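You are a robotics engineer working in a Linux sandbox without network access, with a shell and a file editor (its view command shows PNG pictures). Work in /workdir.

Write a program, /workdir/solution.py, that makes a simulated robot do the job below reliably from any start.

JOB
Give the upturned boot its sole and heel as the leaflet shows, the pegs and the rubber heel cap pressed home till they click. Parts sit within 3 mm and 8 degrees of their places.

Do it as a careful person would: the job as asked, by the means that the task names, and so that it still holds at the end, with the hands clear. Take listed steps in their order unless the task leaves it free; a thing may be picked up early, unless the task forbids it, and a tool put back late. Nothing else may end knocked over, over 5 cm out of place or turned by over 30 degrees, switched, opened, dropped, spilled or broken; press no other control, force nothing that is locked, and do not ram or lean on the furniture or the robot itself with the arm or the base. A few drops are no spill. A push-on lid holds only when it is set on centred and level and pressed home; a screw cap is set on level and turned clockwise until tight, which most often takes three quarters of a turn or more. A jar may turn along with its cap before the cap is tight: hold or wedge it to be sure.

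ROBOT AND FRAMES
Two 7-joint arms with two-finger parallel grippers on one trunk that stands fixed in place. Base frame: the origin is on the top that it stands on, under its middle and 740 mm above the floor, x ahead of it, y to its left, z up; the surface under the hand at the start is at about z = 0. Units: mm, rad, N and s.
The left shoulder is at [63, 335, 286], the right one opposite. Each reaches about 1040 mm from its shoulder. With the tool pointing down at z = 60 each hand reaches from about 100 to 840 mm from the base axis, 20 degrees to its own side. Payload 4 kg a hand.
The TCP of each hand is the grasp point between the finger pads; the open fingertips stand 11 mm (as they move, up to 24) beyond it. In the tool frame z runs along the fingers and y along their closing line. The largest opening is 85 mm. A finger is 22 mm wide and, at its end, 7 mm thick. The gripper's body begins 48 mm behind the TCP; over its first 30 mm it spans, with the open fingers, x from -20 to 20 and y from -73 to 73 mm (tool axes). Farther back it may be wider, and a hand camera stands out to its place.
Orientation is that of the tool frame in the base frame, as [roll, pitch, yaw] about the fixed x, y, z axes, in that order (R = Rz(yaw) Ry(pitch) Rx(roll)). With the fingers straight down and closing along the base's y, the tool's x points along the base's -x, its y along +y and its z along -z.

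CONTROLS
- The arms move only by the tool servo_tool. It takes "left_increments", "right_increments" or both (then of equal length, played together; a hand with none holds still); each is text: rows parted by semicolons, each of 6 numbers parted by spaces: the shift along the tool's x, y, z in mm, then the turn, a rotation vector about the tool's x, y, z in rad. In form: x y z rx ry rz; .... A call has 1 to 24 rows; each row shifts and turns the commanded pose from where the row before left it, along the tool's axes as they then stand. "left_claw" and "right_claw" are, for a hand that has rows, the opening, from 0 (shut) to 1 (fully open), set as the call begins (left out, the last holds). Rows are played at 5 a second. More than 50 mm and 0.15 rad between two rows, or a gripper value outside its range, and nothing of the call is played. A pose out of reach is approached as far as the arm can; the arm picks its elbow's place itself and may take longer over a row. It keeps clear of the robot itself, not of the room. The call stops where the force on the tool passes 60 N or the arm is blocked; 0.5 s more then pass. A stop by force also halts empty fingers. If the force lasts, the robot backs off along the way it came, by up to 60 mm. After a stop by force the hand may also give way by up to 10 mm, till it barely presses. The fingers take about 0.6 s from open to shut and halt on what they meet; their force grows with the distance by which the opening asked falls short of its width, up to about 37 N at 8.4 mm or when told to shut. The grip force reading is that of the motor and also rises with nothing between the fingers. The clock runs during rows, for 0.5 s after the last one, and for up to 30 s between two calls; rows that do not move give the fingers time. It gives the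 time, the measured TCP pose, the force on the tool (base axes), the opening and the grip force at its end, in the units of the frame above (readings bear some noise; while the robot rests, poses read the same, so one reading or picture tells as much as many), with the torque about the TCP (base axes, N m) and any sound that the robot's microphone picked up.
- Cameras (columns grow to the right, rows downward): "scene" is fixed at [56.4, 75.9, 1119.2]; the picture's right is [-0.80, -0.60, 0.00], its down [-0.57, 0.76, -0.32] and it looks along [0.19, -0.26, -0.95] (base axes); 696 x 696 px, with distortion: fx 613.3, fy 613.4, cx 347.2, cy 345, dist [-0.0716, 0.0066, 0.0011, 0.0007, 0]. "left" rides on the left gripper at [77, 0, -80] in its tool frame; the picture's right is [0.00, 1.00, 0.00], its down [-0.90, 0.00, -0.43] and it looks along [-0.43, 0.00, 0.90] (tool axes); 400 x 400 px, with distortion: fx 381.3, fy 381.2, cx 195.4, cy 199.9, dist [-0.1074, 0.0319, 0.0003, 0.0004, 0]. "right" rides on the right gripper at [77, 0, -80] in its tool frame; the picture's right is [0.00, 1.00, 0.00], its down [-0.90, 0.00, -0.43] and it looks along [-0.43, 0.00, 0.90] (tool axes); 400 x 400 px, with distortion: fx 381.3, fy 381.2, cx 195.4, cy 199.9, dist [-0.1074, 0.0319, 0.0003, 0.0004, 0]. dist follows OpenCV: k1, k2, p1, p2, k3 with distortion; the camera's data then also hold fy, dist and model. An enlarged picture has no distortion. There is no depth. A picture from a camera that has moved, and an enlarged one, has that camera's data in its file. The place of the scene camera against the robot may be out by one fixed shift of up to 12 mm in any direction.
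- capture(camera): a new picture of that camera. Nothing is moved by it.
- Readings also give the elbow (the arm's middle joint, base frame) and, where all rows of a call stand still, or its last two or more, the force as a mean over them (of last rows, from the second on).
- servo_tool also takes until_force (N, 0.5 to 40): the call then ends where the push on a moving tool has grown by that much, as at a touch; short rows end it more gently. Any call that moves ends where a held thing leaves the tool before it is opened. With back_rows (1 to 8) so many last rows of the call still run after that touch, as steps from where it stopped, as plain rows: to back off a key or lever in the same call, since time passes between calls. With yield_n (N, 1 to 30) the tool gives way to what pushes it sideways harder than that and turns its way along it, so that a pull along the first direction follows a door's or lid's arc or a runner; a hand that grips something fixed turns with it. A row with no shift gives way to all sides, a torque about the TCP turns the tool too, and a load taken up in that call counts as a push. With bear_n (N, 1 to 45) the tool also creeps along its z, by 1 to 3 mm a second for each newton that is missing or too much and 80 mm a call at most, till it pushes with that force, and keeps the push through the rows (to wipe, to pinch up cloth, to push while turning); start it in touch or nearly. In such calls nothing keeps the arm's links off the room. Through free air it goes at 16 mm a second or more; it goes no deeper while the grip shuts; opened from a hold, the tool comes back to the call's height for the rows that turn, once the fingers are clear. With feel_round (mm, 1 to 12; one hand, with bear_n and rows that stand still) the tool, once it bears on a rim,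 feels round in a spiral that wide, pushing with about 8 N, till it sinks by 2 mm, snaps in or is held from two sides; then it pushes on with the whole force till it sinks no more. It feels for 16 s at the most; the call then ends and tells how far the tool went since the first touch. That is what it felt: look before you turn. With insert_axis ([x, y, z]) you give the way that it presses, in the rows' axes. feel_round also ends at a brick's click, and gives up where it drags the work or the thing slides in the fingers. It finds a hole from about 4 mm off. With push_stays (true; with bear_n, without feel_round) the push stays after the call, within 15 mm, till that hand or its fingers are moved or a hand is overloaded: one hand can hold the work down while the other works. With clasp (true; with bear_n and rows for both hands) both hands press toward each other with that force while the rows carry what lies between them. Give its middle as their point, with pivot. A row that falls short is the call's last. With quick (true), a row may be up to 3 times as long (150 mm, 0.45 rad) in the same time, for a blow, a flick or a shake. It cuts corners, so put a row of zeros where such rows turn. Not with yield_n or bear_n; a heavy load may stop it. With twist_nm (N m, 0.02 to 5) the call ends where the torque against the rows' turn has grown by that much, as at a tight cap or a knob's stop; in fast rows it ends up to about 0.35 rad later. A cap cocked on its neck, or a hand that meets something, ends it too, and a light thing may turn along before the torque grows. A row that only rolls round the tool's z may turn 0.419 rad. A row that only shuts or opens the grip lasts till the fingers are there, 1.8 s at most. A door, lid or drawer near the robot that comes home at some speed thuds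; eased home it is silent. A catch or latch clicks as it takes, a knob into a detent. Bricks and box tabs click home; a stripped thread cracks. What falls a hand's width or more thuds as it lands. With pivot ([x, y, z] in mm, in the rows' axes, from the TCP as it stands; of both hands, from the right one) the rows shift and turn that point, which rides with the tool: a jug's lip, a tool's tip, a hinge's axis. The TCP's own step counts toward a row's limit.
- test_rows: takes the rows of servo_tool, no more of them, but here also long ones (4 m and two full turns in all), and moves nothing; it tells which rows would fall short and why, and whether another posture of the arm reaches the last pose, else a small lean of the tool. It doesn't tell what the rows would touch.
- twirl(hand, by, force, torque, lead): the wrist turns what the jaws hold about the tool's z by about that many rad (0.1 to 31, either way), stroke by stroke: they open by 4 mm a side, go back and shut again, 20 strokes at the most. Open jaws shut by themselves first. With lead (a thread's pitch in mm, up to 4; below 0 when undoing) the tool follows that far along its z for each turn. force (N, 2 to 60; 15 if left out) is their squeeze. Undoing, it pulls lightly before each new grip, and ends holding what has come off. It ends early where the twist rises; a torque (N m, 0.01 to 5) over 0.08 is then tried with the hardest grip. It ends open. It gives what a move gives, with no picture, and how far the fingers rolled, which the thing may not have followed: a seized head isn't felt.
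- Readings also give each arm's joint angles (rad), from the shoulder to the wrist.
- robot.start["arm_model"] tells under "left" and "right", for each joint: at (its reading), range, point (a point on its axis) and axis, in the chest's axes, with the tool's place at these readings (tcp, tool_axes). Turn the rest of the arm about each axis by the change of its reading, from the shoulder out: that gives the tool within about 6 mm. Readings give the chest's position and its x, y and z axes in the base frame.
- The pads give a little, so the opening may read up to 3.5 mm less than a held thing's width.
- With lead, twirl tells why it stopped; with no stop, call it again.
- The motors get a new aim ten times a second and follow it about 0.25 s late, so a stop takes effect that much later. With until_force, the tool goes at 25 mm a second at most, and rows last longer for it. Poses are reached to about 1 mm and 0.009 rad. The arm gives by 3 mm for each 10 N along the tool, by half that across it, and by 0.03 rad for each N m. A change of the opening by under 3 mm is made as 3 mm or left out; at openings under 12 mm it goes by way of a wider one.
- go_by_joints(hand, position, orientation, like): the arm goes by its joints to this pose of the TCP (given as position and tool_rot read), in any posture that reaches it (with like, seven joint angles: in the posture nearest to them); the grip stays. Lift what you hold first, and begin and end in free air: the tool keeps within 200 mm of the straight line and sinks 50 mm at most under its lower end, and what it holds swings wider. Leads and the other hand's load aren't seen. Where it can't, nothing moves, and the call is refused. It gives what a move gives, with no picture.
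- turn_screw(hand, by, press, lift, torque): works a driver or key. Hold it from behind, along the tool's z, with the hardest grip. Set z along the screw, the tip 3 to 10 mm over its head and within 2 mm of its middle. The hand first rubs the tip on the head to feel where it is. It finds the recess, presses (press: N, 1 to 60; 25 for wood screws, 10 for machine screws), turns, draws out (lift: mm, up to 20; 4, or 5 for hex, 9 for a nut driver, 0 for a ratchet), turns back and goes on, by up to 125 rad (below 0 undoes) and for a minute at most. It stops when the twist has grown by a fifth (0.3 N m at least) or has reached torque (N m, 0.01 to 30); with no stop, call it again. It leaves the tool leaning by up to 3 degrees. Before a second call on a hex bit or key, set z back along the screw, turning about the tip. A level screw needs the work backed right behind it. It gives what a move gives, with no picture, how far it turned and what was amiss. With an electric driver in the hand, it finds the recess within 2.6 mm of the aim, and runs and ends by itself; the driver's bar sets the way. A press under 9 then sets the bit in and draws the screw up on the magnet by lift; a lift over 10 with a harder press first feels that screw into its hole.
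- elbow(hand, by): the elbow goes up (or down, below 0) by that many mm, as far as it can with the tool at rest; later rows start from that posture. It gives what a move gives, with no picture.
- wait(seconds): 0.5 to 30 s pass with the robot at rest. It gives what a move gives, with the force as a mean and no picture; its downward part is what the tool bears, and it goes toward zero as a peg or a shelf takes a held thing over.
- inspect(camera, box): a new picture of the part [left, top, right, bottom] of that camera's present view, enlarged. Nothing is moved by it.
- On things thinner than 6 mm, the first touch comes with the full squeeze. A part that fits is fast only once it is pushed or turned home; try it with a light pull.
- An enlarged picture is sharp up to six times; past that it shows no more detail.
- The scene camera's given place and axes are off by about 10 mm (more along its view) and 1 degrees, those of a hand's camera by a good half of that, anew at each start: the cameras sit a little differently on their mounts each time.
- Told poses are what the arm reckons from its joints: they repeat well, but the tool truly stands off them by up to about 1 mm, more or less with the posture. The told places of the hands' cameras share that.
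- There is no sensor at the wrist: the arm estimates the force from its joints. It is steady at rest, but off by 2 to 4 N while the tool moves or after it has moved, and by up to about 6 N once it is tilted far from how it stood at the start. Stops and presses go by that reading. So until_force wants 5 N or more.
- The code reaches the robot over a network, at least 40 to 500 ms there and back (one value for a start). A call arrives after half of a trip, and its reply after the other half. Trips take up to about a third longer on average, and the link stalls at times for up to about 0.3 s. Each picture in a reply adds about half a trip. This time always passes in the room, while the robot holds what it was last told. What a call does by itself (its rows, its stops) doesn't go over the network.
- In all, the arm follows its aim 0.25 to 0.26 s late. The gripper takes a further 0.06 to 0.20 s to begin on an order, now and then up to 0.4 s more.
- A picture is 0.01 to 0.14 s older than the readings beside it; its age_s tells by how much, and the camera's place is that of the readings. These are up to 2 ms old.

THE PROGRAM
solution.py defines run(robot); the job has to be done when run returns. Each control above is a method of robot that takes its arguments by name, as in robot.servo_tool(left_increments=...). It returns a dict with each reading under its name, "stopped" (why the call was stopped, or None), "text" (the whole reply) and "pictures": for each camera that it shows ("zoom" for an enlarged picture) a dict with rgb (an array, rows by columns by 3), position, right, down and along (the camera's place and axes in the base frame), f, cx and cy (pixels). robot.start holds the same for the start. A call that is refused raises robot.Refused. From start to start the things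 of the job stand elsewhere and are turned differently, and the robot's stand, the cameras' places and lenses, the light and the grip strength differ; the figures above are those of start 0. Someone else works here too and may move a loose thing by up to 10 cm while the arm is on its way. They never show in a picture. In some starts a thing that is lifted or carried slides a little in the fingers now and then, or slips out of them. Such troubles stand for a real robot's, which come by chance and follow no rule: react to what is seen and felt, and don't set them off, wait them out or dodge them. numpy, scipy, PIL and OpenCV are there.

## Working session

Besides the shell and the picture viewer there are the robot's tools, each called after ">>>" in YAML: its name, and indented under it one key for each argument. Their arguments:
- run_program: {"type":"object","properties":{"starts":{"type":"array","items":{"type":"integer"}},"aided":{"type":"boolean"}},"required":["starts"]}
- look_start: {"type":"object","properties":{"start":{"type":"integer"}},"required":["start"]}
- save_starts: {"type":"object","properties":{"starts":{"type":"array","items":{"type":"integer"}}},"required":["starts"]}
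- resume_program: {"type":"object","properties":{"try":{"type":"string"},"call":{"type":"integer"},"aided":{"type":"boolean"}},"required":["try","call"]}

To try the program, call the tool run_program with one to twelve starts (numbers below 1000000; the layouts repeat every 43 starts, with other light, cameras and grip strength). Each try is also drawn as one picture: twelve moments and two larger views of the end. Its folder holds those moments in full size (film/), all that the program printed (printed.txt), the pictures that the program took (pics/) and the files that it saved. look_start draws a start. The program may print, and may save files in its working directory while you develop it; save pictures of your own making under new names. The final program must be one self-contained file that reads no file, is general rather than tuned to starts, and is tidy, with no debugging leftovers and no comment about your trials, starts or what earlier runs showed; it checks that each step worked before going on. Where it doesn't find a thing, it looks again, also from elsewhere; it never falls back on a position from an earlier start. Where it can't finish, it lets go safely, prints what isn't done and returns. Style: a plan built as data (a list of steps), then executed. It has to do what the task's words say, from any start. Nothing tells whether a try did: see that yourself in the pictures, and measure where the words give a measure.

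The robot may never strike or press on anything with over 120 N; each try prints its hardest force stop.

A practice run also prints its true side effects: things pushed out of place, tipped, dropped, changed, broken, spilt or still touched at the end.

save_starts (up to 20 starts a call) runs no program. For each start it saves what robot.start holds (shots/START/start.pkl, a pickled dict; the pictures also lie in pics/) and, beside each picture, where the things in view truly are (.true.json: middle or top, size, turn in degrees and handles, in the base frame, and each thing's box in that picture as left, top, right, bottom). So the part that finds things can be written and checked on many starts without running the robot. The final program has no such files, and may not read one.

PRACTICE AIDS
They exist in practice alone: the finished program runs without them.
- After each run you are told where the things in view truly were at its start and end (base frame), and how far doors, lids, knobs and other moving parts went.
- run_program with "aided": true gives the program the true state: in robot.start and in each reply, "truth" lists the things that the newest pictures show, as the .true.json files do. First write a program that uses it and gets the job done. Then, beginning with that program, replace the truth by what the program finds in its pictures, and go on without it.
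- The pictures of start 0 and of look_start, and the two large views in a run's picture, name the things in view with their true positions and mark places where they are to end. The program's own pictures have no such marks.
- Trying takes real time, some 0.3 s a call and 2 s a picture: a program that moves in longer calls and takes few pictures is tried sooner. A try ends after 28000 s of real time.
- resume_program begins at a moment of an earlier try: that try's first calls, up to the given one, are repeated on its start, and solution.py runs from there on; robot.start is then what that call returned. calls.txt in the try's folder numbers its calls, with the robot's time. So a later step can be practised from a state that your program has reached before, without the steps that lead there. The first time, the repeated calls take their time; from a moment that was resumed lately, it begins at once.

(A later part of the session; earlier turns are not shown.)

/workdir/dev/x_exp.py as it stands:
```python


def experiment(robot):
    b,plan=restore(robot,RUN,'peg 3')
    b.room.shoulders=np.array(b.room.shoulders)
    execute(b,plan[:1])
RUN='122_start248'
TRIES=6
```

View /workdir/pics/a.png

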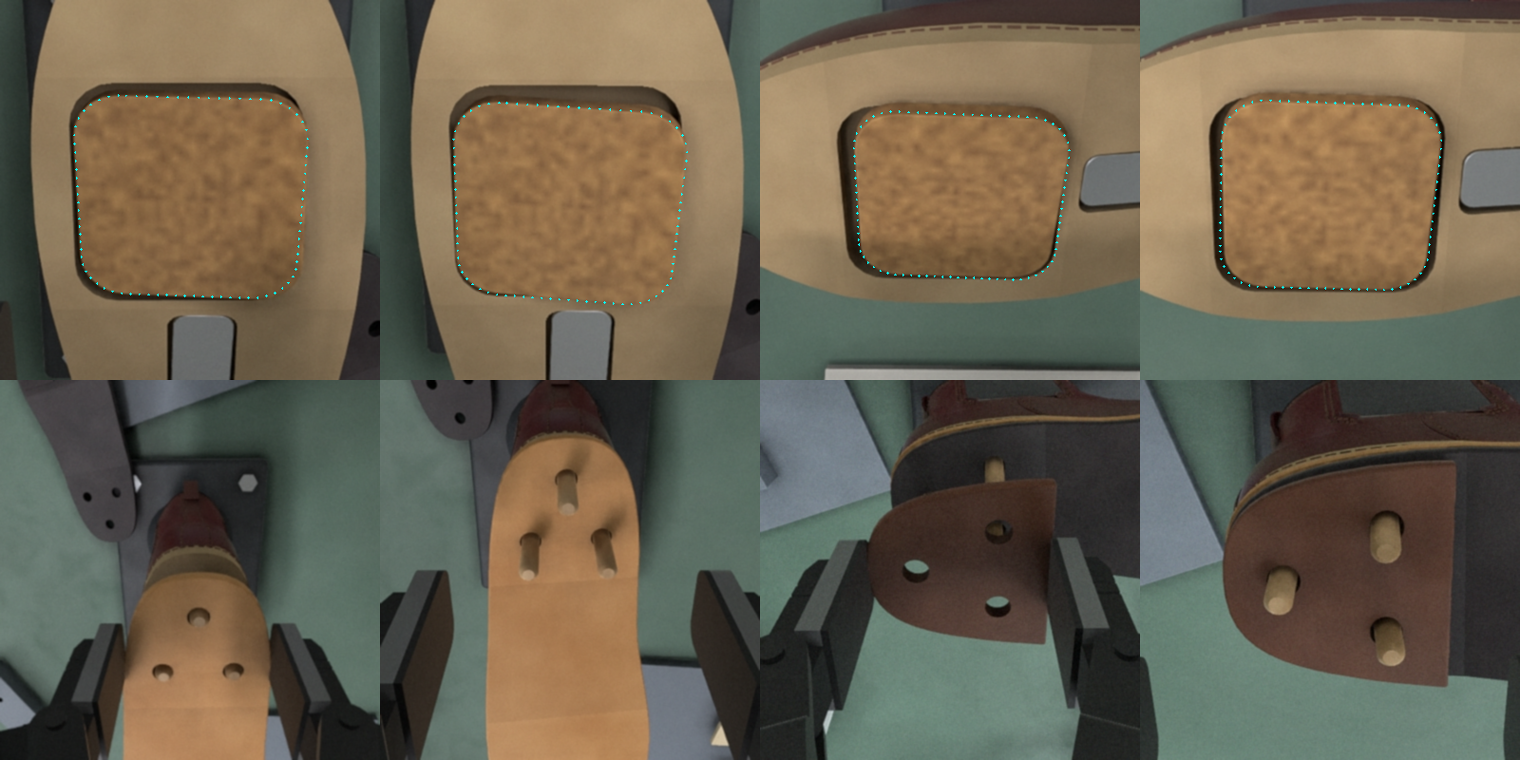

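```bash
cd /workdir; cat build.sh; wc -l dev/p[0-8]_*.py; cat dev/p7_*.py
```

```text
#!/bin/sh
# build.sh [final|exp]
cd /workdir
case "$1" in
final) cat dev/p[0-8]_*.py > solution.py;;
drop) cat dev/p[0-8]_*.py dev/x_drop.py dev/x_debug.py > solution.py;;
exp) cat dev/p[0-8]_*.py dev/x_exp.py dev/x_debug.py > solution.py;;
*) cat dev/p[0-8]_*.py dev/x_debug.py > solution.py;;
esac
python3 -m py_compile solution.py && wc -l solution.py
   101 dev/p1_geometry.py
   139 dev/p2_shapes.py
   287 dev/p3_vision.py
   417 dev/p4_motion.py
   154 dev/p5_job.py
   205 dev/p6_parts.py
   709 dev/p7_steps.py
    55 dev/p8_run.py
  2067 total


# ------------------------------------------------------------------------------------------------------------- grips

# tool: the tool's pose in the part's frame; squeeze: how far the fingers are sent under the part's width; slant: the
# angle by which one is deeper than the other; skew: the angle by which they have to turn the part as they close.
Grip = namedtuple("Grip", "tool width pitch cost squeeze slant skew", defaults=(20.0, 0.0, 0.0))
PITCHES = (0, 10, -10, 20, -20, 32, -32, 45, 60)
HOVER = 45.0            # how far the hand stands back from a part while it measures it
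PLAY = 9.0              # how much wider than a part the fingers open
PAD_HALF_WIDTH = 11.0
BOARD = 10.5            # height of the boards on the table
SOLE_BALANCE = 82.0     # where a sole balances
FARTHEST_HOLD = 126.0   # from the rear hole, for putting a sole on the pegs
REGRIP = 7.0            # the cost of having to set a part down and take it again
GIVE = 0.8              # how far the arm's aim has to go for each newton of push
SWERVE = 0.33           # how far an upright hand that pushes down swerves from its shoulder, for each mm that it gives


def grips_at(site, yaws, width, cost=0.0, pitches=PITCHES):
    """Grips whose fingertips reach down to a site of a part, and no further."""
    grips = []
    for yaw, pitch in product(yaws, pitches):
        shift = PAD_HALF_WIDTH * np.clip(pitch / 25, -1, 1)
        rise = (PAD_HALF_WIDTH - abs(shift)) * abs(np.sin(pitch * DEGREE))
        tool = site @ move(z=rise) @ downward(yaw * DEGREE, pitch * DEGREE) @ move(shift, 0, -fingertip(width))
        grips.append(Grip(tool, width, pitch, cost))
    return grips


def grips_across(shape, x, height, cost=0.0):
    """Grips from side to side of a plate, with the fingertips at a height over its underside.

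    Fingertips that slope up toward where the plate widens tend to ride over it, which costs more.
    """
    rim = shape.points[shape.walls > 0]
    behind, sides, ahead = (rim[np.abs(rim[:, 0] - x - shift) < 0.7 * PAD_HALF_WIDTH, 1] for shift in (-5, 0, 5))
    taper = (np.ptp(ahead) - np.ptp(behind)) / 20
    low, middle, high = shape.arched * arch(x + np.array([-1, 0, 1]) * PAD_HALF_WIDTH)
    site = move(x, (sides.max() + sides.min()) / 2, middle + height, pitch=np.arctan2(low - high, 2 * PAD_HALF_WIDTH))
    return [grip._replace(cost=cost + (grip.pitch and 8 * max(slope / np.tan(grip.pitch * DEGREE), 0)))
            for yaw, slope in ((0, taper), (180, -taper)) for grip in grips_at(site, [yaw], np.ptp(sides))]


def grips_along(shape, height, cost=0.0):
    """Grips from end to end of a plate."""
    return grips_at(move(shape.middle[0], 0, height), (90, -90), shape.size, cost)


def peg_grips(_, frame):
    """A lying peg is best taken by one end. One that has rolled against something is fetched out as it can be had."""
    def lying(x, y, yaws, width, pitches):
        return grips_at(inverse(LYING) @ move(x, y, -1.5), yaws, width, pitches=pitches)

    if frame[2, 2] > 0.7:
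        return grips_at(move(z=PEG_LENGTH - 20.5), range(0, 360, 15), 2 * PEG_RADIUS, pitches=PITCHES[:7])
    grips = [grip for x in (-12, 12, 0) for grip in lying(x, 0, (0, 180), 2 * PEG_RADIUS, PITCHES[:8])]
    grips += [skewed(grip, LYING, skew * DEGREE) for skew in (35, -35)
              for grip in lying(0, 0, (0, 180), 18, PITCHES[:7])]
    grips += [grip for y in (-9.5, 9.5) for grip in lying(0, y, (90, -90), PEG_LENGTH, [0])]
    return grips + lying(0, 0, (90, -90), PEG_LENGTH, PITCHES[1:8] + (26, -26))


def shank_grips(shape, frame):
    """Off its pedestal, level fingertips tend to ride over its thin plate, which the corners of tilted ones catch."""
    grips = grips_across(shape, 0, -1) + grips_across(shape, -14, -1, 3) + grips_across(shape, 14, -1, 3)
    grips += grips_along(shape, -1, 4)
    riding = 4.5 * (abs(frame[2, 3] - PEDESTAL) > 3)
    return [grip._replace(cost=grip.cost + riding * (abs(grip.pitch) < 15)) for grip in grips]


def cork_grips(shape, _):
    return grips_across(shape, 0, 1.2) + grips_along(shape, 1.2)


def sole_grips(shape, _):
    """Best at the heel, with the holes between the fingers; the toe serves only to move the sole elsewhere."""
    sites = ((14, 0), (24, 0.5), (5, 1.5), (42, 3), (60, 4), (82, 4), (112, 4), (135, 6), (148, 9))
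    return [grip for x, cost in sites for grip in grips_across(shape, x, -1.5, cost)]


def soft_sole_grips(shape, _):
    """A soft sole is held weakly, so best at its middle; far from there it needs a harder squeeze."""
    offsets = (0, -10, 10, -22, 22, -40, 38, -65, 53, 68)
    return [grip._replace(squeeze=np.clip(abs(x) + 5, 20, 0.7 * grip.width)) for x in offsets
            for grip in grips_across(shape, SOLE_BALANCE + x, -2.5, abs(x) / 9)]


def forepart_grips(shape, _):
    return grips_across(shape, 112, -2.5)


def heel_grips(shape, _):
    return grips_along(shape, 0.8) + grips_across(shape, 22, 0.8, 4)


def pad_corners(tool, width):
    return apply(tool, list(product((-PAD_HALF_WIDTH, PAD_HALF_WIDTH), (-width / 2, width / 2), [fingertip(width)])))


def release_height(step, tool, width):
    """How far over its seat a part is let go so that the fingertips stay clear; tool is given in the seat's frame."""
    tips = pad_corners(tool, width)
    return max(step.rim + 0.6 - np.min(tips[:, 2] - step.shape.arched * arch(tips[:, 0])), 0)


def taking(bench, step, frame, grip):
    """The tool's pose for a grip on a lying part, lifted where the fingertips would meet the table or the boot."""
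    tool = frame @ grip.tool
    if frame[2, 3] > SEAT_HEIGHT - 10 and step.entry > step.rim:
        return raised(tool, release_height(step, inverse(bench.room.boot @ step.seat) @ tool, grip.width))
    return raised(tool, max(-pad_corners(tool, grip.width)[:, 2].min(), 0))


def approach(tool, distance):
    """The pose from which the tool comes down to a low one."""
    return raised(backed(tool, distance), distance * max(0.9 + tool[2, 2], 0))


def crowding(room, picture, bare, tool, width):
    """A cost for what of a hand would come down low over anything but bare table, which is given as an image."""
    sides = np.outer((1, -1), (width + PLAY) / 2 + np.array([0, 5, 10])).ravel()
    tips = apply(tool, list(product((-10, 0, 10), sides, [fingertip(width)])))
    covered = 1 - picture.sample(bare, (tips * [1, 1, 0] + BOARD * UP)[:, None])[0][:, 0]
    blocked = covered * np.clip((BOARD + 1 - tips[:, 2]) / 5, 0, 1)
    body = placed(tool, hand_balls(width + PLAY)[FINGER_BALLS:])
    low = body[body[:, 2] - body[:, 3] < 0.8 * CLUTTER]
    return 6 * (blocked.max() > 0.7) + 12 * blocked.mean() + 8 * np.any(room.free_space(low) < 20)


def effort(arm, tool, width, lift):
    """A cost for an arm's work at a pose and at the lifted one that it comes from; infinite where it cannot do it.

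    It grows with the twist of the joints, and where the arm comes near anything.
    """
    angles = arm.solve(tool) if tool[2, 2] < 0.2 else None
    before = None if angles is None else arm.solve(lift)
    if before is None or np.abs(angles - before).max() > 0.6:
        return np.inf
    for frame, joints in ((lift, before), (tool, angles)):
        gaps = arm.gaps(arm.balls(joints, width, frame, loaded=False), floor=0, alone=True)
        if gaps[:, PAD_BALLS:].min() < 1.5:
            return np.inf
    return 0.25 * abs(angles[6]) + abs(angles[2]) + abs(angles[4]) + max(25 - gaps[0, FINGER_BALLS:].min(), 0) / 6


def seating(bench, arm, step, held, width):
    """The effort and the pose on the boot, of all that look alike, with which an arm puts a held part most handily."""
    choices = [(np.inf, None)]
    for twin in step.twins:
        seat, grasp = bench.boots[arm.name] @ step.seat @ twin, twin @ inverse(held)
        height, tool = release_height(step, grasp, width), seat @ inverse(held)
        low_enough = height <= (0 if step.shape is PEG else step.entry + 2)
        if low_enough and pad_corners(grasp, width)[:, 0].mean() < FARTHEST_HOLD:
            choices.append((effort(arm, raised(tool, height), width + PLAY, raised(tool, step.entry + 20)), seat))
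    return min(choices, key=first)


def levelled(grip, frame):
    """Where a plate leans from one finger to the other, grips that lean less reach deeper and keep it as it shifts."""
    closing = grip.tool[:3, 1]
    slope = np.arcsin(frame[2, :3] @ closing)
    if abs(slope) < 4 * DEGREE or grip.width < 30:
        return [grip]
    low = move(*apply(grip.tool, (0, -np.sign(slope) * grip.width / 2, fingertip(grip.width))))
    axis, tool = np.sign(slope) * np.cross(UP, closing), inverse(low) @ grip.tool
    return [grip._replace(tool=low @ pose(turn(slant * axis)) @ tool, slant=slant, cost=grip.cost + cost)
            for slant, cost in ((abs(slope) / 8, 1.5), (min(abs(slope), 10 * DEGREE), 0))]


def skewed(grip, frame, skew):
    """A grip turned a little about the vertical, which may get the hand into a tight place."""
    tip = move(*apply(grip.tool, fingertip(grip.width) * UP))
    tool = tip @ pose(turn(skew * frame[2, :3])) @ inverse(tip) @ grip.tool
    return grip._replace(tool=tool, skew=grip.skew + skew, cost=grip.cost + REGRIP * bool(skew))


def grip_choices(step, found, frame, skews=(0,)):
    """The grips for a part at a pose, with their costs. One that is upside down is to stick out from a tilted hand."""
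    grips = chain.from_iterable(levelled(grip, frame) for grip in step.grips(found.shape, frame))
    for grip in (skewed(grip, frame, skew * DEGREE) for grip, skew in product(grips, skews)):
        reach = apply(inverse(grip.tool), found.shape.inner)[:, 2].max() / found.shape.size
        yield grip.cost + (abs(grip.pitch) / 8 if found.side > 0 else (60 - grip.pitch) / 4 + 4 * (1 - reach)), grip


def best_grip(bench, step, frame, side, choices, limit=np.inf):
    """Of some (cost, arm, grip), the arm and the grip that suit best for taking a part that lies at a pose, or None.

    It costs more where the part would have to be set down again, to be taken another way.
    """
    best = None
    for cost, arm, grip in sorted(choices, key=first):
        if cost < limit:
            tool = taking(bench, step, frame, grip)
            cost += 1.5 * (arm is not bench.active) + effort(arm, tool, grip.width + PLAY, approach(tool, HOVER))
        if cost < limit and side > 0:
            cost += min(seating(bench, arm, step, inverse(tool) @ frame, grip.width)[0] / 2, REGRIP)
        if cost < limit:
            best, limit = (arm, grip), cost
    return best


# ---------------------------------------------------------------------------------------------------------- handling

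MOST_MISSES = 2
DRAG = 45.0
AROUND = np.vstack([np.zeros(3), COMPASS[[0, 6, 2, 8, 4, 10]]])
SPOTS = np.array(list(product(np.arange(-200.0, 640, 30), np.arange(-660.0, 680, 30), [0.0])))


class Fitter:
    """Carries out one step of the plan, and starts over from what it sees wherever something goes amiss."""

    def __init__(self, bench, step):
        self.bench, self.step = bench, step
        self.arm = self.grip = None
        self.found = None       # the part as it was last seen lying
        self.held = None        # its pose in the hand, while it is held
        self.misses = 0         # how often it has been brought to the boot since it was taken
        self.ring = cycle(1.4 * AROUND[1:])
        self.probes = None      # the offsets at which it is still to be felt onto the boot
        self.shifts = cycle((0, 0.9, -0.9))     # the same for letting it sink by itself
        self.places = []        # where to look for it first
        self.mistakes = []      # where it was seen, but not at a closer look
        self.toppled = []       # where it has been taken to stand on its edge
        self.downhill = None    # the way in which it sloped against its seat when it was last checked
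        self.tumbled = False    # whether it has ever fallen, and may show either side
        self.used = Counter()   # how often each arm has set out to take it with each grip
        self.tried = []         # where the fingertips have been sent to take it, and what it costs to try that again
        bench.left.balks = bench.right.balks = 0

    def fit_part(self):
        """Takes the step as far as it goes in one handling of the part. Tells whether it is done."""
        step = self.step
        self.recover()
        if self.held is None:
            if self.misses and step.push and (self.arm.clicked or step.shape is PEG and self.press()):
                return True
            self.find()
            if self.found.side > 0 and not step.push and self.is_there():
                return True
            self.pick()
        seat = self.bring()
        if seat is None:
            self.set_down()
            return False
        step.lower(self, seat)
        self.places = [apply(seat, step.shape.middle)]
        self.let_go(raised(self.arm.aim, HOVER))
        return (self.arm.clicked or self.press()) if step.push else (self.check() or self.settle())

    def recover(self):
        """After a setback: finds out whether the part is still held, and takes the hand up into free air."""
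        arm = self.arm
        if arm is None:
            return
        self.bench.unseen = TABLE_GRID
        if self.held is not None:
            arm.call("wait", seconds=1)
            if not self.is_gripped():
                below = apply(arm.tool @ self.held, self.step.shape.middle) * [1, 1, 0] + 10 * UP
                self.held, arm.load, self.tumbled = None, NO_BALLS, True
                boot = apply(self.bench.room.boot, (65, 0, 12))
                self.places = [boot, below][::1 if length((below - boot)[:2]) < 70 else -1]
        balls = arm.balls(arm.angles, arm.width)
        if arm.gaps(balls).min() < min(arm.gaps(balls + [0, 0, 35, 0]).min(), 5):
            arm.line(raised(arm.aim, 35), 6, until_force=15)

    def find(self):
        found = locate(self.bench, self.step.shape, self.places, self.mistakes)
        if found is None:
            self.mistakes, self.bench.unseen = [], TABLE_GRID
            if self.tumbled and self.step.shape in (CORK, BROWN_LIFT, CREAM_LIFT, RED_LIFT, CAP):
                self.topple()
            raise Trouble("it was not found")
        if self.tumbled and found.pictures:
            found = with_side(second_look(self.bench.active, found))
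        self.found, self.places = found, [apply(found.pose, found.shape.middle)]
< truncated lines 299-468 >
...    if best is None or found.support > max(best.support + 0.1, 0.5) and between_pads(found.pose):
                best = found
            if best.support > 0.8:
                break
        self.held = inverse(arm.tool) @ (best.pose if best.support > 0.45 else frame)
        return best.support > 0.45

    def bring(self):
        """Carries the part to over its seat. Gives the seat, or None where the part has to be taken anew."""
        arm, step = self.arm, self.step
        if not self.is_gripped():
            raise Trouble("it has slipped out")
        self.misses += 1
        fit_to_go = (self.measure() or step.shape is PEG) and self.found.side > 0 and self.misses <= MOST_MISSES
        seat = seating(self.bench, arm, step, self.held, arm.width)[1] if fit_to_go else None
        if seat is not None:
            arm.travel(raised(seat @ inverse(self.held), step.entry + 20))
            if not (self.measure() or step.shape is PEG and self.is_gripped()):
                raise Trouble("it was not seen in the hand")
        return seat

    def lay(self, seat, height=0.3):
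        """Lets the part down as far as the fingers allow, or to a height over its seat."""
        arm, grasp = self.arm, inverse(self.held)
        if (arm.aim @ self.held)[2, 3] - seat[2, 3] > self.step.entry + 10:
            arm.glide(raised(seat @ grasp, self.step.entry + 4), 6, until_force=8)
        height = max(release_height(self.step, grasp, self.grip.width), height)
        arm.line(raised(seat @ grasp, height), 1.5, until_force=8)

    def feel_in(self, seat):
        """Tries the pegs in their holes, straight down and then a little aside. Gives where the part sinks in."""
        arm, step, held = self.arm, self.step, self.held
        for offset in islice(self.probes, len(AROUND)):
            place = move(*offset) @ seat
            arm.glide(raised(place @ inverse(self.held), step.entry + 3), 5, until_force=10 + 10 * any(offset))
            arm.line(raised(place @ inverse(self.held), step.entry - 7), 1.5, until_force=8)
            if not self.is_gripped() or step.shape.arched and not self.measure():
                raise Trouble("it was not seen in the hand")
            if seat[2, 3] + step.entry - (arm.tool @ self.held)[2, 3] > (1.6 if step.push else 2.4):
                return place
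            if length(gap(held, self.held)[3:]) > 12 * DEGREE:
                break
        raise Trouble("the pegs did not find the holes")

    def thread(self, seat):
        """Slides the part down the pegs.

        A squashed sole's holes do not fit them: it is let go just over them, spreads, sinks, and is then squared up.
        """
        if not self.is_squashed():
            return self.lay(self.feel_in(seat))
        self.lay(seat @ move(x=next(self.shifts)), self.step.entry + 0.8)
        self.arm.open(FULL_OPENING)
        self.lay(seat)
        self.arm.open(self.grip.width - 2)
        self.step, self.tried = self.step._replace(grips=sole_grips), []

    def push(self, tool, overshoot, give, step, **options):
        """Aims some way under a pose of the tool, and against the swerve of an arm that gives by so much."""
        inward = unit((self.arm.linkage.shoulder - tool[:3, 3])[:2])
        return self.arm.line(move(*SWERVE * give * tool[2, 2] ** 2 * inward, -overshoot) @ tool, step, **options)

    def ease_off(self, tool):
        self.arm.line(raised(tool, self.arm.tool[2, 3] - tool[2, 3]), 2, rest=2)

    def bear_down(self, tool, force):
        """Aims ever further under a pose of the tool till the part clicks. Gives the heights over it that were felt."""
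        arm, heights = self.arm, []
        for overshoot in np.arange(1, GIVE * force, 2.4):
            give = max(heights[-1] + overshoot, 0) if heights else 0
            ended = arm.clicked or min(heights, default=0) < -2
            if ended or self.push(tool, overshoot, give, 1.2, until_force=20)["stopped"]:
                break
            heights.append(arm.tool[2, 3] - tool[2, 3])
        return heights

    def plant(self, seat):
        """Drives a peg in with a brisk stroke, which a grip bears better than a slow one."""
        arm, tool = self.arm, self.feel_in(seat) @ inverse(self.held)
        for overshoot in (9, 13):
            if not arm.clicked:
                self.push(tool, overshoot, overshoot, 30, rest=1, quick=True)
        self.ease_off(tool)

    def cap(self, seat):
        """Pushes the cap onto the pegs as hard as the grip bears; the fingertips do the rest once it is let go."""
        tool = self.feel_in(seat) @ inverse(self.held)
        heights = self.bear_down(tool, 17)[:4]
        self.ease_off(tool)
        if not self.arm.clicked and heights and heights[-1] > max(heights[0] - 0.7, 2.5):
            raise Trouble("it did not go onto the pegs")

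    def point_at(self, height):
        """Takes the shut fingertips to over the seat. Gives the tool's pose in which they are at a height over it."""
        arm, step = self.arm, self.step
        site = self.bench.boots[arm.name] @ step.seat @ move(*step.shape.middle[:2], height)
        tools = [site @ downward(heading(arm.aim) - heading(site) + yaw * DEGREE) @ move(z=-fingertip(0))
                 for yaw in (0, 45, -45, 90, -90, 135, -135, 180)]
        tool = next((tool for tool in tools if effort(arm, tool, 0, raised(tool, HOVER)) < np.inf), tools[0])
        arm.travel(raised(tool, HOVER))
        arm.clicked = False
        arm.glide(raised(tool, step.entry + 6), 8, opening=0, rest=3)
        return tool

    def settle(self):
        """Shoves a part that has caught on the rim of its pocket downhill: by its raised end or, where the pegs leave
        no room for that, by its back. Tells whether it then sits in the pocket."""
        if not self.step.rim:
            return False
        arm, way, tool = self.arm, self.downhill, self.point_at(self.step.rim + 0.3)
        by_end = self.step.shape is CORK or way @ self.bench.room.boot[:3, 0] < -0.7
        lead = self.step.shape.size / 2 + 5 + np.abs(way @ tool[:3, :2]) @ (PAD_HALF_WIDTH, 7)
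        start = move(*-lead * by_end * way) @ tool
        arm.glide(raised(start, 8), 8)
        arm.line(start, 1.5, until_force=15)
        arm.line(move(*9 * way) @ start, 1, until_force=12)
        arm.glide(raised(arm.aim, 10), 5)
        arm.glide(raised(tool, HOVER), 8, opening=FULL_OPENING)
        return self.check(1.35)

    def press(self):
        """Pushes on the part with the shut fingertips, harder and harder till it clicks. Tells whether it is home.

        A peg that leans is first drawn upright by its top.
        """
        arm, step, seat = self.arm, self.step, self.bench.boots[self.arm.name] @ self.step.seat
        frame = standing_peg(self.bench, arm, seat, PEG_DEPTH, 17 * DEGREE) if step.shape is PEG else seat
        if frame is None:
            self.tumbled = True
            return False
        lean, tool = (frame - seat)[:3] @ (0, 0, step.shape.top, 1), self.point_at(step.shape.top)
        if length(lean[:2]) > 2.5:
            for shift, stride in ((lean + 5 * UP, 5), (lean - 2 * UP, 1.2), ((lean[2] - 1.5) * UP, 1.2)):
                arm.line(move(*shift) @ tool, stride)
        heights = self.bear_down(tool, step.push)
        arm.line(raised(tool, HOVER), 8)
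        return arm.clicked or step.shape is PEG and len(heights) > 4 and np.abs(heights).max() < 1.3

    def check(self, leniency=1.0):
        """Tells by a picture whether the part sits where it belongs. A sole may still be turned in its play."""
        shape, seat = self.step.shape, self.bench.boots[self.arm.name] @ self.step.seat
        spread = doubt(1, 1, 0.7 if shape is SHANK else 4, 0.03, 0.03, 0.04)
        pictures, starts = [self.arm.look(corners(shape, seat, 8))], (0, 4, -4) if self.step.rim else (0,)
        fits = {x: fit(shape, pictures, seat @ move(x, 0, abs(x) / 2), spread, 3) for x in starts}
        found = fits[max(starts, key=lambda x: fits[x].support - 0.05 * bool(x))]
        miss = gap(seat @ move(*shape.middle), found.pose @ move(*shape.middle))
        self.downhill = seat[:3, :3] @ unit(np.cross(miss[3:], UP) + 1e-9)
        return (found.support > 0.7 and length(miss[:2]) < (4.5 if shape.arched else 2.3) and -4 < miss[2] < 2.2
                and length(miss[3:]) < leniency * (2.4 if shape is SHANK else 4) * DEGREE)

    def square_up(self):
        """Closes the fingers on the foreparts of both soles, which centres them. Tells whether they lie flush."""
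        bench, step = self.bench, self.step
        self.recover()
        arms = sorted(bench.arms.values(), key=lambda arm: arm is not bench.active)
        choices = [(abs(grip.pitch) / 8, grip) for grip in step.grips(step.shape, None)]
        for arm, (_, grip) in product(arms, sorted(choices, key=first)):
            tool = bench.boots[arm.name] @ step.seat @ grip.tool
            if effort(arm, tool, grip.width + PLAY, raised(tool, HOVER)) < np.inf:
                self.arm, self.grip = arm, grip
                bench.make_way(arm, tool[:3, 3])
                arm.travel(raised(tool, HOVER))
                arm.glide(tool, 5, opening=FULL_OPENING, until_force=8)
                arm.open(grip.width - 2)
                flush = arm.width < grip.width + 1.5
                self.let_go(raised(tool, HOVER))
                return flush
        raise Trouble("no hand can reach them")

    def let_go(self, retreat):
        arm = self.arm
        arm.open(max(arm.width, self.grip.width) + PLAY)
        self.held, arm.load = None, NO_BALLS
        arm.glide(retreat)

    def resting_places(self):
        """The tool's poses for leaving the held part on bare table, the best first: as it was taken or, if it is upside
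        down, on its edge and leaning so that it tips over."""
        arm, room, side = self.arm, self.bench.room, self.found.side
        spots = SPOTS[(room.free_space(SPOTS) > 20) & (room.distance(SPOTS + 30 * UP) > 40)]
        pitches = [(self.grip.pitch, 20 * (side < 0))]
        for pitch in range(-90, 0, 10) if side < 0 else ():
            lean = -(downward(0, pitch * DEGREE) @ self.held)[2, 2]
            pitches += [(pitch, 14 - 12 * lean)] * int(lean > 0.25)
        choices = []
        for (pitch, cost), yaw in product(pitches, np.arange(-6, 6) * np.pi / 6):
            tool = downward(heading(arm.aim) + yaw, pitch * DEGREE)
            balls = placed(tool, np.vstack([hand_balls(self.grip.width + PLAY)[PAD_BALLS:], arm.load]))
            bottoms, part = balls[:, 2] - balls[:, 3], slice(-len(arm.load), None)
            tips = pad_corners(tool, arm.width)[:, 2]
            height = -min(bottoms[part].min() + 2, bottoms[:part.start].min() - 2.5, tips.min())
            normal = (tool @ self.held)[:3, 2] * np.sign((tool @ self.held)[2, 2])
            fallen = balls[part, :3] - np.outer(bottoms[part] - bottoms[part].min(), normal / (1 + normal[2]))
            low, need = np.vstack([balls[bottoms + height < CLUTTER, :3], fallen]), 30 + 20 * (side < 0)
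            space = np.minimum(room.free_space(spots[:, None] + low).min(1), need) / need
            costs = (cost + max(bottoms[part].min() + height, 0) / 6 + 0.3 * abs(yaw) - 25 * space
                     + length(spots - arm.tool[:3, 3]) / 150)
            choices += [(cost, spot_ + height * UP, tool) for cost, spot_ in zip(costs[space > 0], spots[space > 0])]
        return (move(*place) @ tool for _, place, tool in sorted(choices, key=first))

    def is_good_rest(self, tool):
        """Whether the arm can leave the part at a pose of the tool, where it either tips over or can be taken well."""
        frame = tool @ self.held
        if effort(self.arm, tool, self.grip.width + PLAY, raised(tool, 60)) == np.inf:
            return False
        if self.step.shape is not PEG and frame[2, 2] < 0:
            return True
        choices = [(cost, arm, grip) for cost, grip in grip_choices(self.step, self.found, frame)
                   for arm in self.bench.arms.values()]
        return best_grip(self.bench, self.step, frame, self.found.side, choices, limit=REGRIP) is not None

    def set_down(self):
        """Leaves the part where it can be taken well: on bare table or, if it is a peg from the block, in its slot."""
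        arm, bench, (shape, _, taken, _, _) = self.arm, self.bench, self.found
        slot = taken @ inverse(self.held)
        slots = [raised(slot, max(PEG_BLOCK.top + 1 - pad_corners(slot, arm.width)[:, 2].min(), 0))]
        tools = chain(slots * int(shape is PEG and taken[2, 2] > 0.7), self.resting_places())
        for tool in islice(filter(self.is_good_rest, tools), 20):
            bench.make_way(arm, tool[:3, 3])
            if arm.reach(raised(tool, 60)):
                arm.line(tool, 4, until_force=7)
                self.places, self.tried = [apply(tool @ self.held, shape.middle) * [1, 1, 0] + 10 * UP], []
                return self.let_go(approach(arm.aim, 1.5 * HOVER))
        raise Trouble("there is no place to set it down")


# -------------------------------------------------------------------------------------------------------------- plan

# seat: the part's pose on the boot; twins: the turns that leave it looking the same; grips: gives the ways to take it;
# entry: how far over the seat it first meets the boot; rim: the height of what lies under the fingers; lower: how it is
# let down; push: the most force with which it is then pressed, to make it click; work: one attempt at the step.
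Step = namedtuple("Step", "name shape seat twins grips entry rim lower push work", defaults=(0, Fitter.fit_part))
SHANK_SEAT = move(66.5, 0, arch(66.5), pitch=-RAMP) @ move(z=-6)
CORK_SEAT = move(118.2, 2.9, arch(118) - 4)
HALF_TURNS = [move(), move(yaw=np.pi)]
PEG_TURNS = [move(yaw=yaw * np.pi / 12) @ end for yaw in range(24) for end in (move(), move(z=PEG_LENGTH, roll=np.pi))]


def peg_step(number):
    return Step(f"peg {number + 1}", PEG, move(*HOLES[number], -PEG_DEPTH), PEG_TURNS, peg_grips, PEG_DEPTH,
                PEG_DEPTH + 2, Fitter.plant, 22)


def layer_step(name, shape, height):
    grips = sole_grips if shape.arched else heel_grips
    return Step(name, shape, move(z=height), [move()], grips, PEG_TOP - height, 0, Fitter.thread)


PLAN = [
    peg_step(0),
    peg_step(1),
    peg_step(2),
    Step("steel shank", SHANK, SHANK_SEAT, HALF_TURNS, shank_grips, 8, 6, Fitter.lay),
    Step("cork filler", CORK, CORK_SEAT, HALF_TURNS, cork_grips, 4, 4, Fitter.lay),
    layer_step("leather midsole", MIDSOLE, 0),
    layer_step("rubber outsole", OUTSOLE, 4),
    layer_step("brown heel lift", BROWN_LIFT, 8.5),
    layer_step("cream heel lift", CREAM_LIFT, 12.9),
    layer_step("red heel lift", RED_LIFT, 17.3),
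    layer_step("rubber heel cap", CAP, 21.7)._replace(lower=Fitter.cap, push=36),
    layer_step("alignment of the soles", MIDSOLE, 0)._replace(grips=forepart_grips, work=Fitter.square_up),
]
```

```bash
cd /workdir; sed -n 295,470p dev/p7_steps.py
```

```text
    def choose_grip(self):
        """The arm and the grip for the part as it lies, or None."""
        found, picture = self.found, self.bench.overviews[-1]
        bare, near, choices = np.float32(picture.table()), 6 + found.shape.size / 7, []
        for cost, grip in grip_choices(self.step, found, found.pose, (0, 10, -10)):
            tool = taking(self.bench, self.step, found.pose, grip)
            tips = apply(tool, fingertip(grip.width) * UP)
            cost += sum(more for place, axis, more in self.tried
                        if length(tips - place) < max(near, 2 * more) and abs(axis @ tool[:3, 1]) > 0.9)
            cost += crowding(self.bench.room, picture, bare, tool, grip.width)
            choices += [(cost + 2 * self.used[arm, grip.tool.tobytes()] + 4 * arm.balks, arm, grip)
                        for arm in self.bench.arms.values()]
        return best_grip(self.bench, self.step, found.pose, found.side, choices)

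    def stroke(self, moves):
        """Brings the shut fingertips down at a place and draws them along a way: the first such move within reach."""
        bench = self.bench
        for place, way in moves:
            grips = grips_at(move(*place), range(0, 360, 30), 0, pitches=(0, 20, -20, -32, 45, 57))
            choices = [(sum(effort(arm, end, 0, approach(end, HOVER)) for end in (tool, move(*way) @ tool))
                        + 8 * tool[2, 2], arm, tool) for (tool, *_), arm in product(grips, bench.arms.values())]
            cost, arm, tool = min(choices, key=first)
            if cost < np.inf:
                self.arm = arm
                bench.make_way(arm, tool[:3, 3])
                arm.open(0)
                arm.travel(approach(tool, HOVER))
                arm.glide(approach(tool, 15), until_force=15)
                arm.line(raised(tool, -12), 2, until_force=8)
                arm.line(raised(arm.aim, -3), 1.5)
                arm.line(move(*way[:2], -1) @ arm.aim, 5, until_force=15)
                arm.line(approach(arm.aim, HOVER))
                self.places.insert(0, place * [1, 1, 0] + way + 10 * UP)
                return

    def drag_out(self):
        """Bears on a part that lies awkwardly, and drags it toward open table."""
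        bench, room, (shape, _, frame, _, _) = self.bench, self.bench.room, self.found
        bench.left.barred, bench.right.barred, self.tried = [], [], []
        points = apply(frame, shape.inner[::3])
        least = min(room.distance(points).min(), 0) - 3
        ways = [way for way in DRAG * COMPASS if room.distance(points + way / 2).min() > least]
        ways.sort(key=lambda way: -np.mean(np.minimum(room.free_space(points + way), 25)
                                           + np.minimum(room.distance(points + 2 * way + 100 * UP), 90)))
        shares = (0,) if shape is PEG else (0, -0.3, 0.3)
        sites = [apply(frame, shape.middle + [share * shape.size, 0, 0]) for share in shares]
        self.stroke((site, way) for way, site in product(ways[:4], sites))

    def topple(self):
        """Pushes over what looks like the part standing on its edge."""
        frame = on_edge(self.bench, self.step.shape, self.toppled)
        if frame is not None:
            middle, across = frame[:3, 3], DRAG * frame[:3, 1]
            self.toppled.append(middle)
            ways = sorted((across, -across), key=lambda way: -self.bench.room.free_space(middle + way))
            self.stroke((middle - 0.55 * way + 21 * UP, way) for way in ways)

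    def pick(self):
        """Measures the part from just above, takes it and lifts it."""
        bench, step, (shape, _, frame, spread, pictures) = self.bench, self.step, self.found
        standing = shape is PEG and frame[2, 2] > 0.7
        low = self.places[0][2] < CLUTTER and not standing
        choice = None if low and sum(cost >= 5 for _, _, cost in self.tried) >= 3 else self.choose_grip()
        if choice is None:
            if low:
                self.drag_out()
            raise Trouble("no hand could take it where it lay")
        self.arm, self.grip = arm, grip = choice
        arm.clicked = False
        bench.make_way(arm, frame[:3, 3], bench.room.boot[:3, 3])
        tool = taking(bench, step, frame, grip)
        self.tried.append([apply(tool, fingertip(grip.width) * UP), tool[:3, 1], 1.5])
        self.used[arm, grip.tool.tobytes()] += 1
        arm.open(grip.width + PLAY)
        arm.travel(approach(tool, HOVER))
        pictures = pictures + [arm.look(corners(shape, frame, 8))]
        found = fit(shape, pictures, frame, spread, 4, above(SLOT_DEPTH + 2) if standing else everywhere)
        if found.support < 0.5:
            self.mistakes.append(self.places[0])
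            raise Trouble("it does not lie where it was seen")
        tool = taking(bench, step, found.pose, grip)
        arm.glide(approach(tool, 24), until_force=15)
        # For what is hard to catch, the fingers go on down till their tips press.
        deep = int(grip.slant > 0 or self.tumbled and step.shape in (PEG, SHANK) and not standing)
        touched = arm.line(raised(tool, -4 * deep), 3 - deep, until_force=8)["stopped"]
        if arm.tool[2, 3] - tool[2, 3] > 3 + deep:
            self.tried[-1][2] = 15
            raise Trouble("the fingers met something on their way down")
        if deep and touched:
            arm.line(raised(arm.aim, -3.5), 2)
        arm.open(max(grip.width - grip.squeeze, 0))
        self.held = inverse(arm.tool) @ found.pose @ grip.tool @ inverse(skewed(grip, found.pose, -grip.skew).tool)
        self.misses, self.probes, self.found = 0, chain([np.zeros(3)], self.ring), self.found._replace(pose=found.pose)
        if self.is_squashed() and step.grips is sole_grips:
            self.step, self.tried = step._replace(grips=soft_sole_grips), [[*self.tried[-1][:2], 0]]
            if abs(grip.tool[0, 3] - SOLE_BALANCE) > 12:
                self.let_go(approach(arm.aim, 24))
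                raise Trouble("it yields, and has to be taken by its middle")
        self.tried[-1][2] = 5
        if not self.is_gripped():
            self.let_go(approach(arm.aim, 24))
            raise Trouble("the fingers did not close on it")
        arm.load = np.c_[apply(self.held, shape.inner[::4]), np.full(len(shape.inner[::4]), 4)]
        self.lift()
        if arm.grip_force < 15 and not shape.arched:        # fingers that were held back by the table need a new order
            arm.open(max(grip.width - grip.squeeze, 0) + 3.5)
        self.tried[-1][2] = 1.5

    def lift(self):
        """Lifts the part. One that hangs askew on a peg is levelled first, or it would draw the peg out; one that lies
        under the boot is drawn out from there."""
        arm, step, seat = self.arm, self.step, self.bench.boots[self.arm.name] @ self.step.seat
        holes = apply(inverse(seat) @ arm.tool @ self.held, np.c_[HOLES, np.zeros(3)])
        if step.entry > step.rim and length(holes[:, :2] - HOLES).min() < 2.5 and holes[:, 2].min() < step.entry:
            arm.line(raised(seat, min(holes[:, 2].max(), step.entry + 1)) @ inverse(self.held), 1.5, until_force=7)
        balls = placed(arm.aim, np.vstack([arm.load, hand_balls(arm.width)]))
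        ways = 30 * AROUND * (balls[:, 2].min() < CLUTTER) + 45 * UP
        gaps = [min(np.min(self.bench.room.distance(balls[:, :3] + way) - balls[:, 3]), 10)
                - 50 * (arm.solve(move(*way) @ arm.aim) is None) for way in ways]
        top = move(*ways[np.argmax(gaps)]) @ arm.aim
        if length((top - arm.aim)[:2, 3]) > 1:
            arm.glide(raised(arm.aim, 10), 5)
            arm.glide(raised(top, -22), 8, until_force=15)
        arm.glide(top, 8)

    def measure(self):
        """Measures how the part sits in the fingers, where it may have slid or yielded. Tells whether it was seen."""
        arm, shape = self.arm, self.found.shape
        if self.step.shape in (OUTSOLE, CAP) and arm.width < self.grip.width - (2.5 if shape.arched else 1):
            shape = shape.reshaped(*1 + ((arm.width + 0.2) / self.grip.width - 1) * self.held[1, :2] ** 2)
        sighted = inverse(arm.told_mount) @ self.held
        tips = move(z=-fingertip(arm.width)) @ self.held @ move(*shape.middle)
        picture = arm.look(corners(shape, arm.tool @ self.held, 12))
        frame = picture.told @ sighted

        def off_the_pads(points):
            x, y, z = np.moveaxis(apply(self.held, points), -1, 0)
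            return (np.abs(x) > PAD_HALF_WIDTH + 2) | (np.abs(y) < arm.width / 2 - 4) | (z > fingertip(arm.width) + 2)

        def between_pads(frame):
            x, _, z = apply(inverse(arm.tool) @ frame, shape.inner).T
            return np.any((np.abs(x) < PAD_HALF_WIDTH) & (z < fingertip(arm.width) - 0.5))

        best = None
        for give in (0, 5, 12):
            if shape is PEG:
                sag = give * np.r_[arm.tool[2, :3] * [1, 0, 1], 0, 0, 0]
                spread, keep = doubt(0.3, 0.3, 0.4, 0.01, 0.01, 0.01) + np.outer(sag, sag), off_the_pads
            else:
                spread, keep = doubt(1 + give, 0.5, 0.6 + 0.6 * give, 0.015, 0.03 + 0.03 * give, 0.009), everywhere
                spread += doubt(0, 0, 20, 1, 0, 0) * self.grip.slant ** 2
                spread += doubt(10, 0, 0, 0, 0, 0.4) * self.grip.skew ** 2
            found = fit(shape, [picture], frame, doubt_at(tips, spread), 3 + give, keep)
            if best is None or found.support > max(best.support + 0.1, 0.5) and between_pads(found.pose):
                best = found
            if best.support > 0.8:
                break
        self.held = inverse(arm.tool) @ (best.pose if best.support > 0.45 else frame)
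        return best.support > 0.45

    def bring(self):
        """Carries the part to over its seat. Gives the seat, or None where the part has to be taken anew."""
        arm, step = self.arm, self.step
        if not self.is_gripped():
            raise Trouble("it has slipped out")
        self.misses += 1
        fit_to_go = (self.measure() or step.shape is PEG) and self.found.side > 0 and self.misses <= MOST_MISSES
        seat = seating(self.bench, arm, step, self.held, arm.width)[1] if fit_to_go else None
        if seat is not None:
            arm.travel(raised(seat @ inverse(self.held), step.entry + 20))
            if not (self.measure() or step.shape is PEG and self.is_gripped()):
                raise Trouble("it was not seen in the hand")
        return seat

    def lay(self, seat, height=0.3):
        """Lets the part down as far as the fingers allow, or to a height over its seat."""
```

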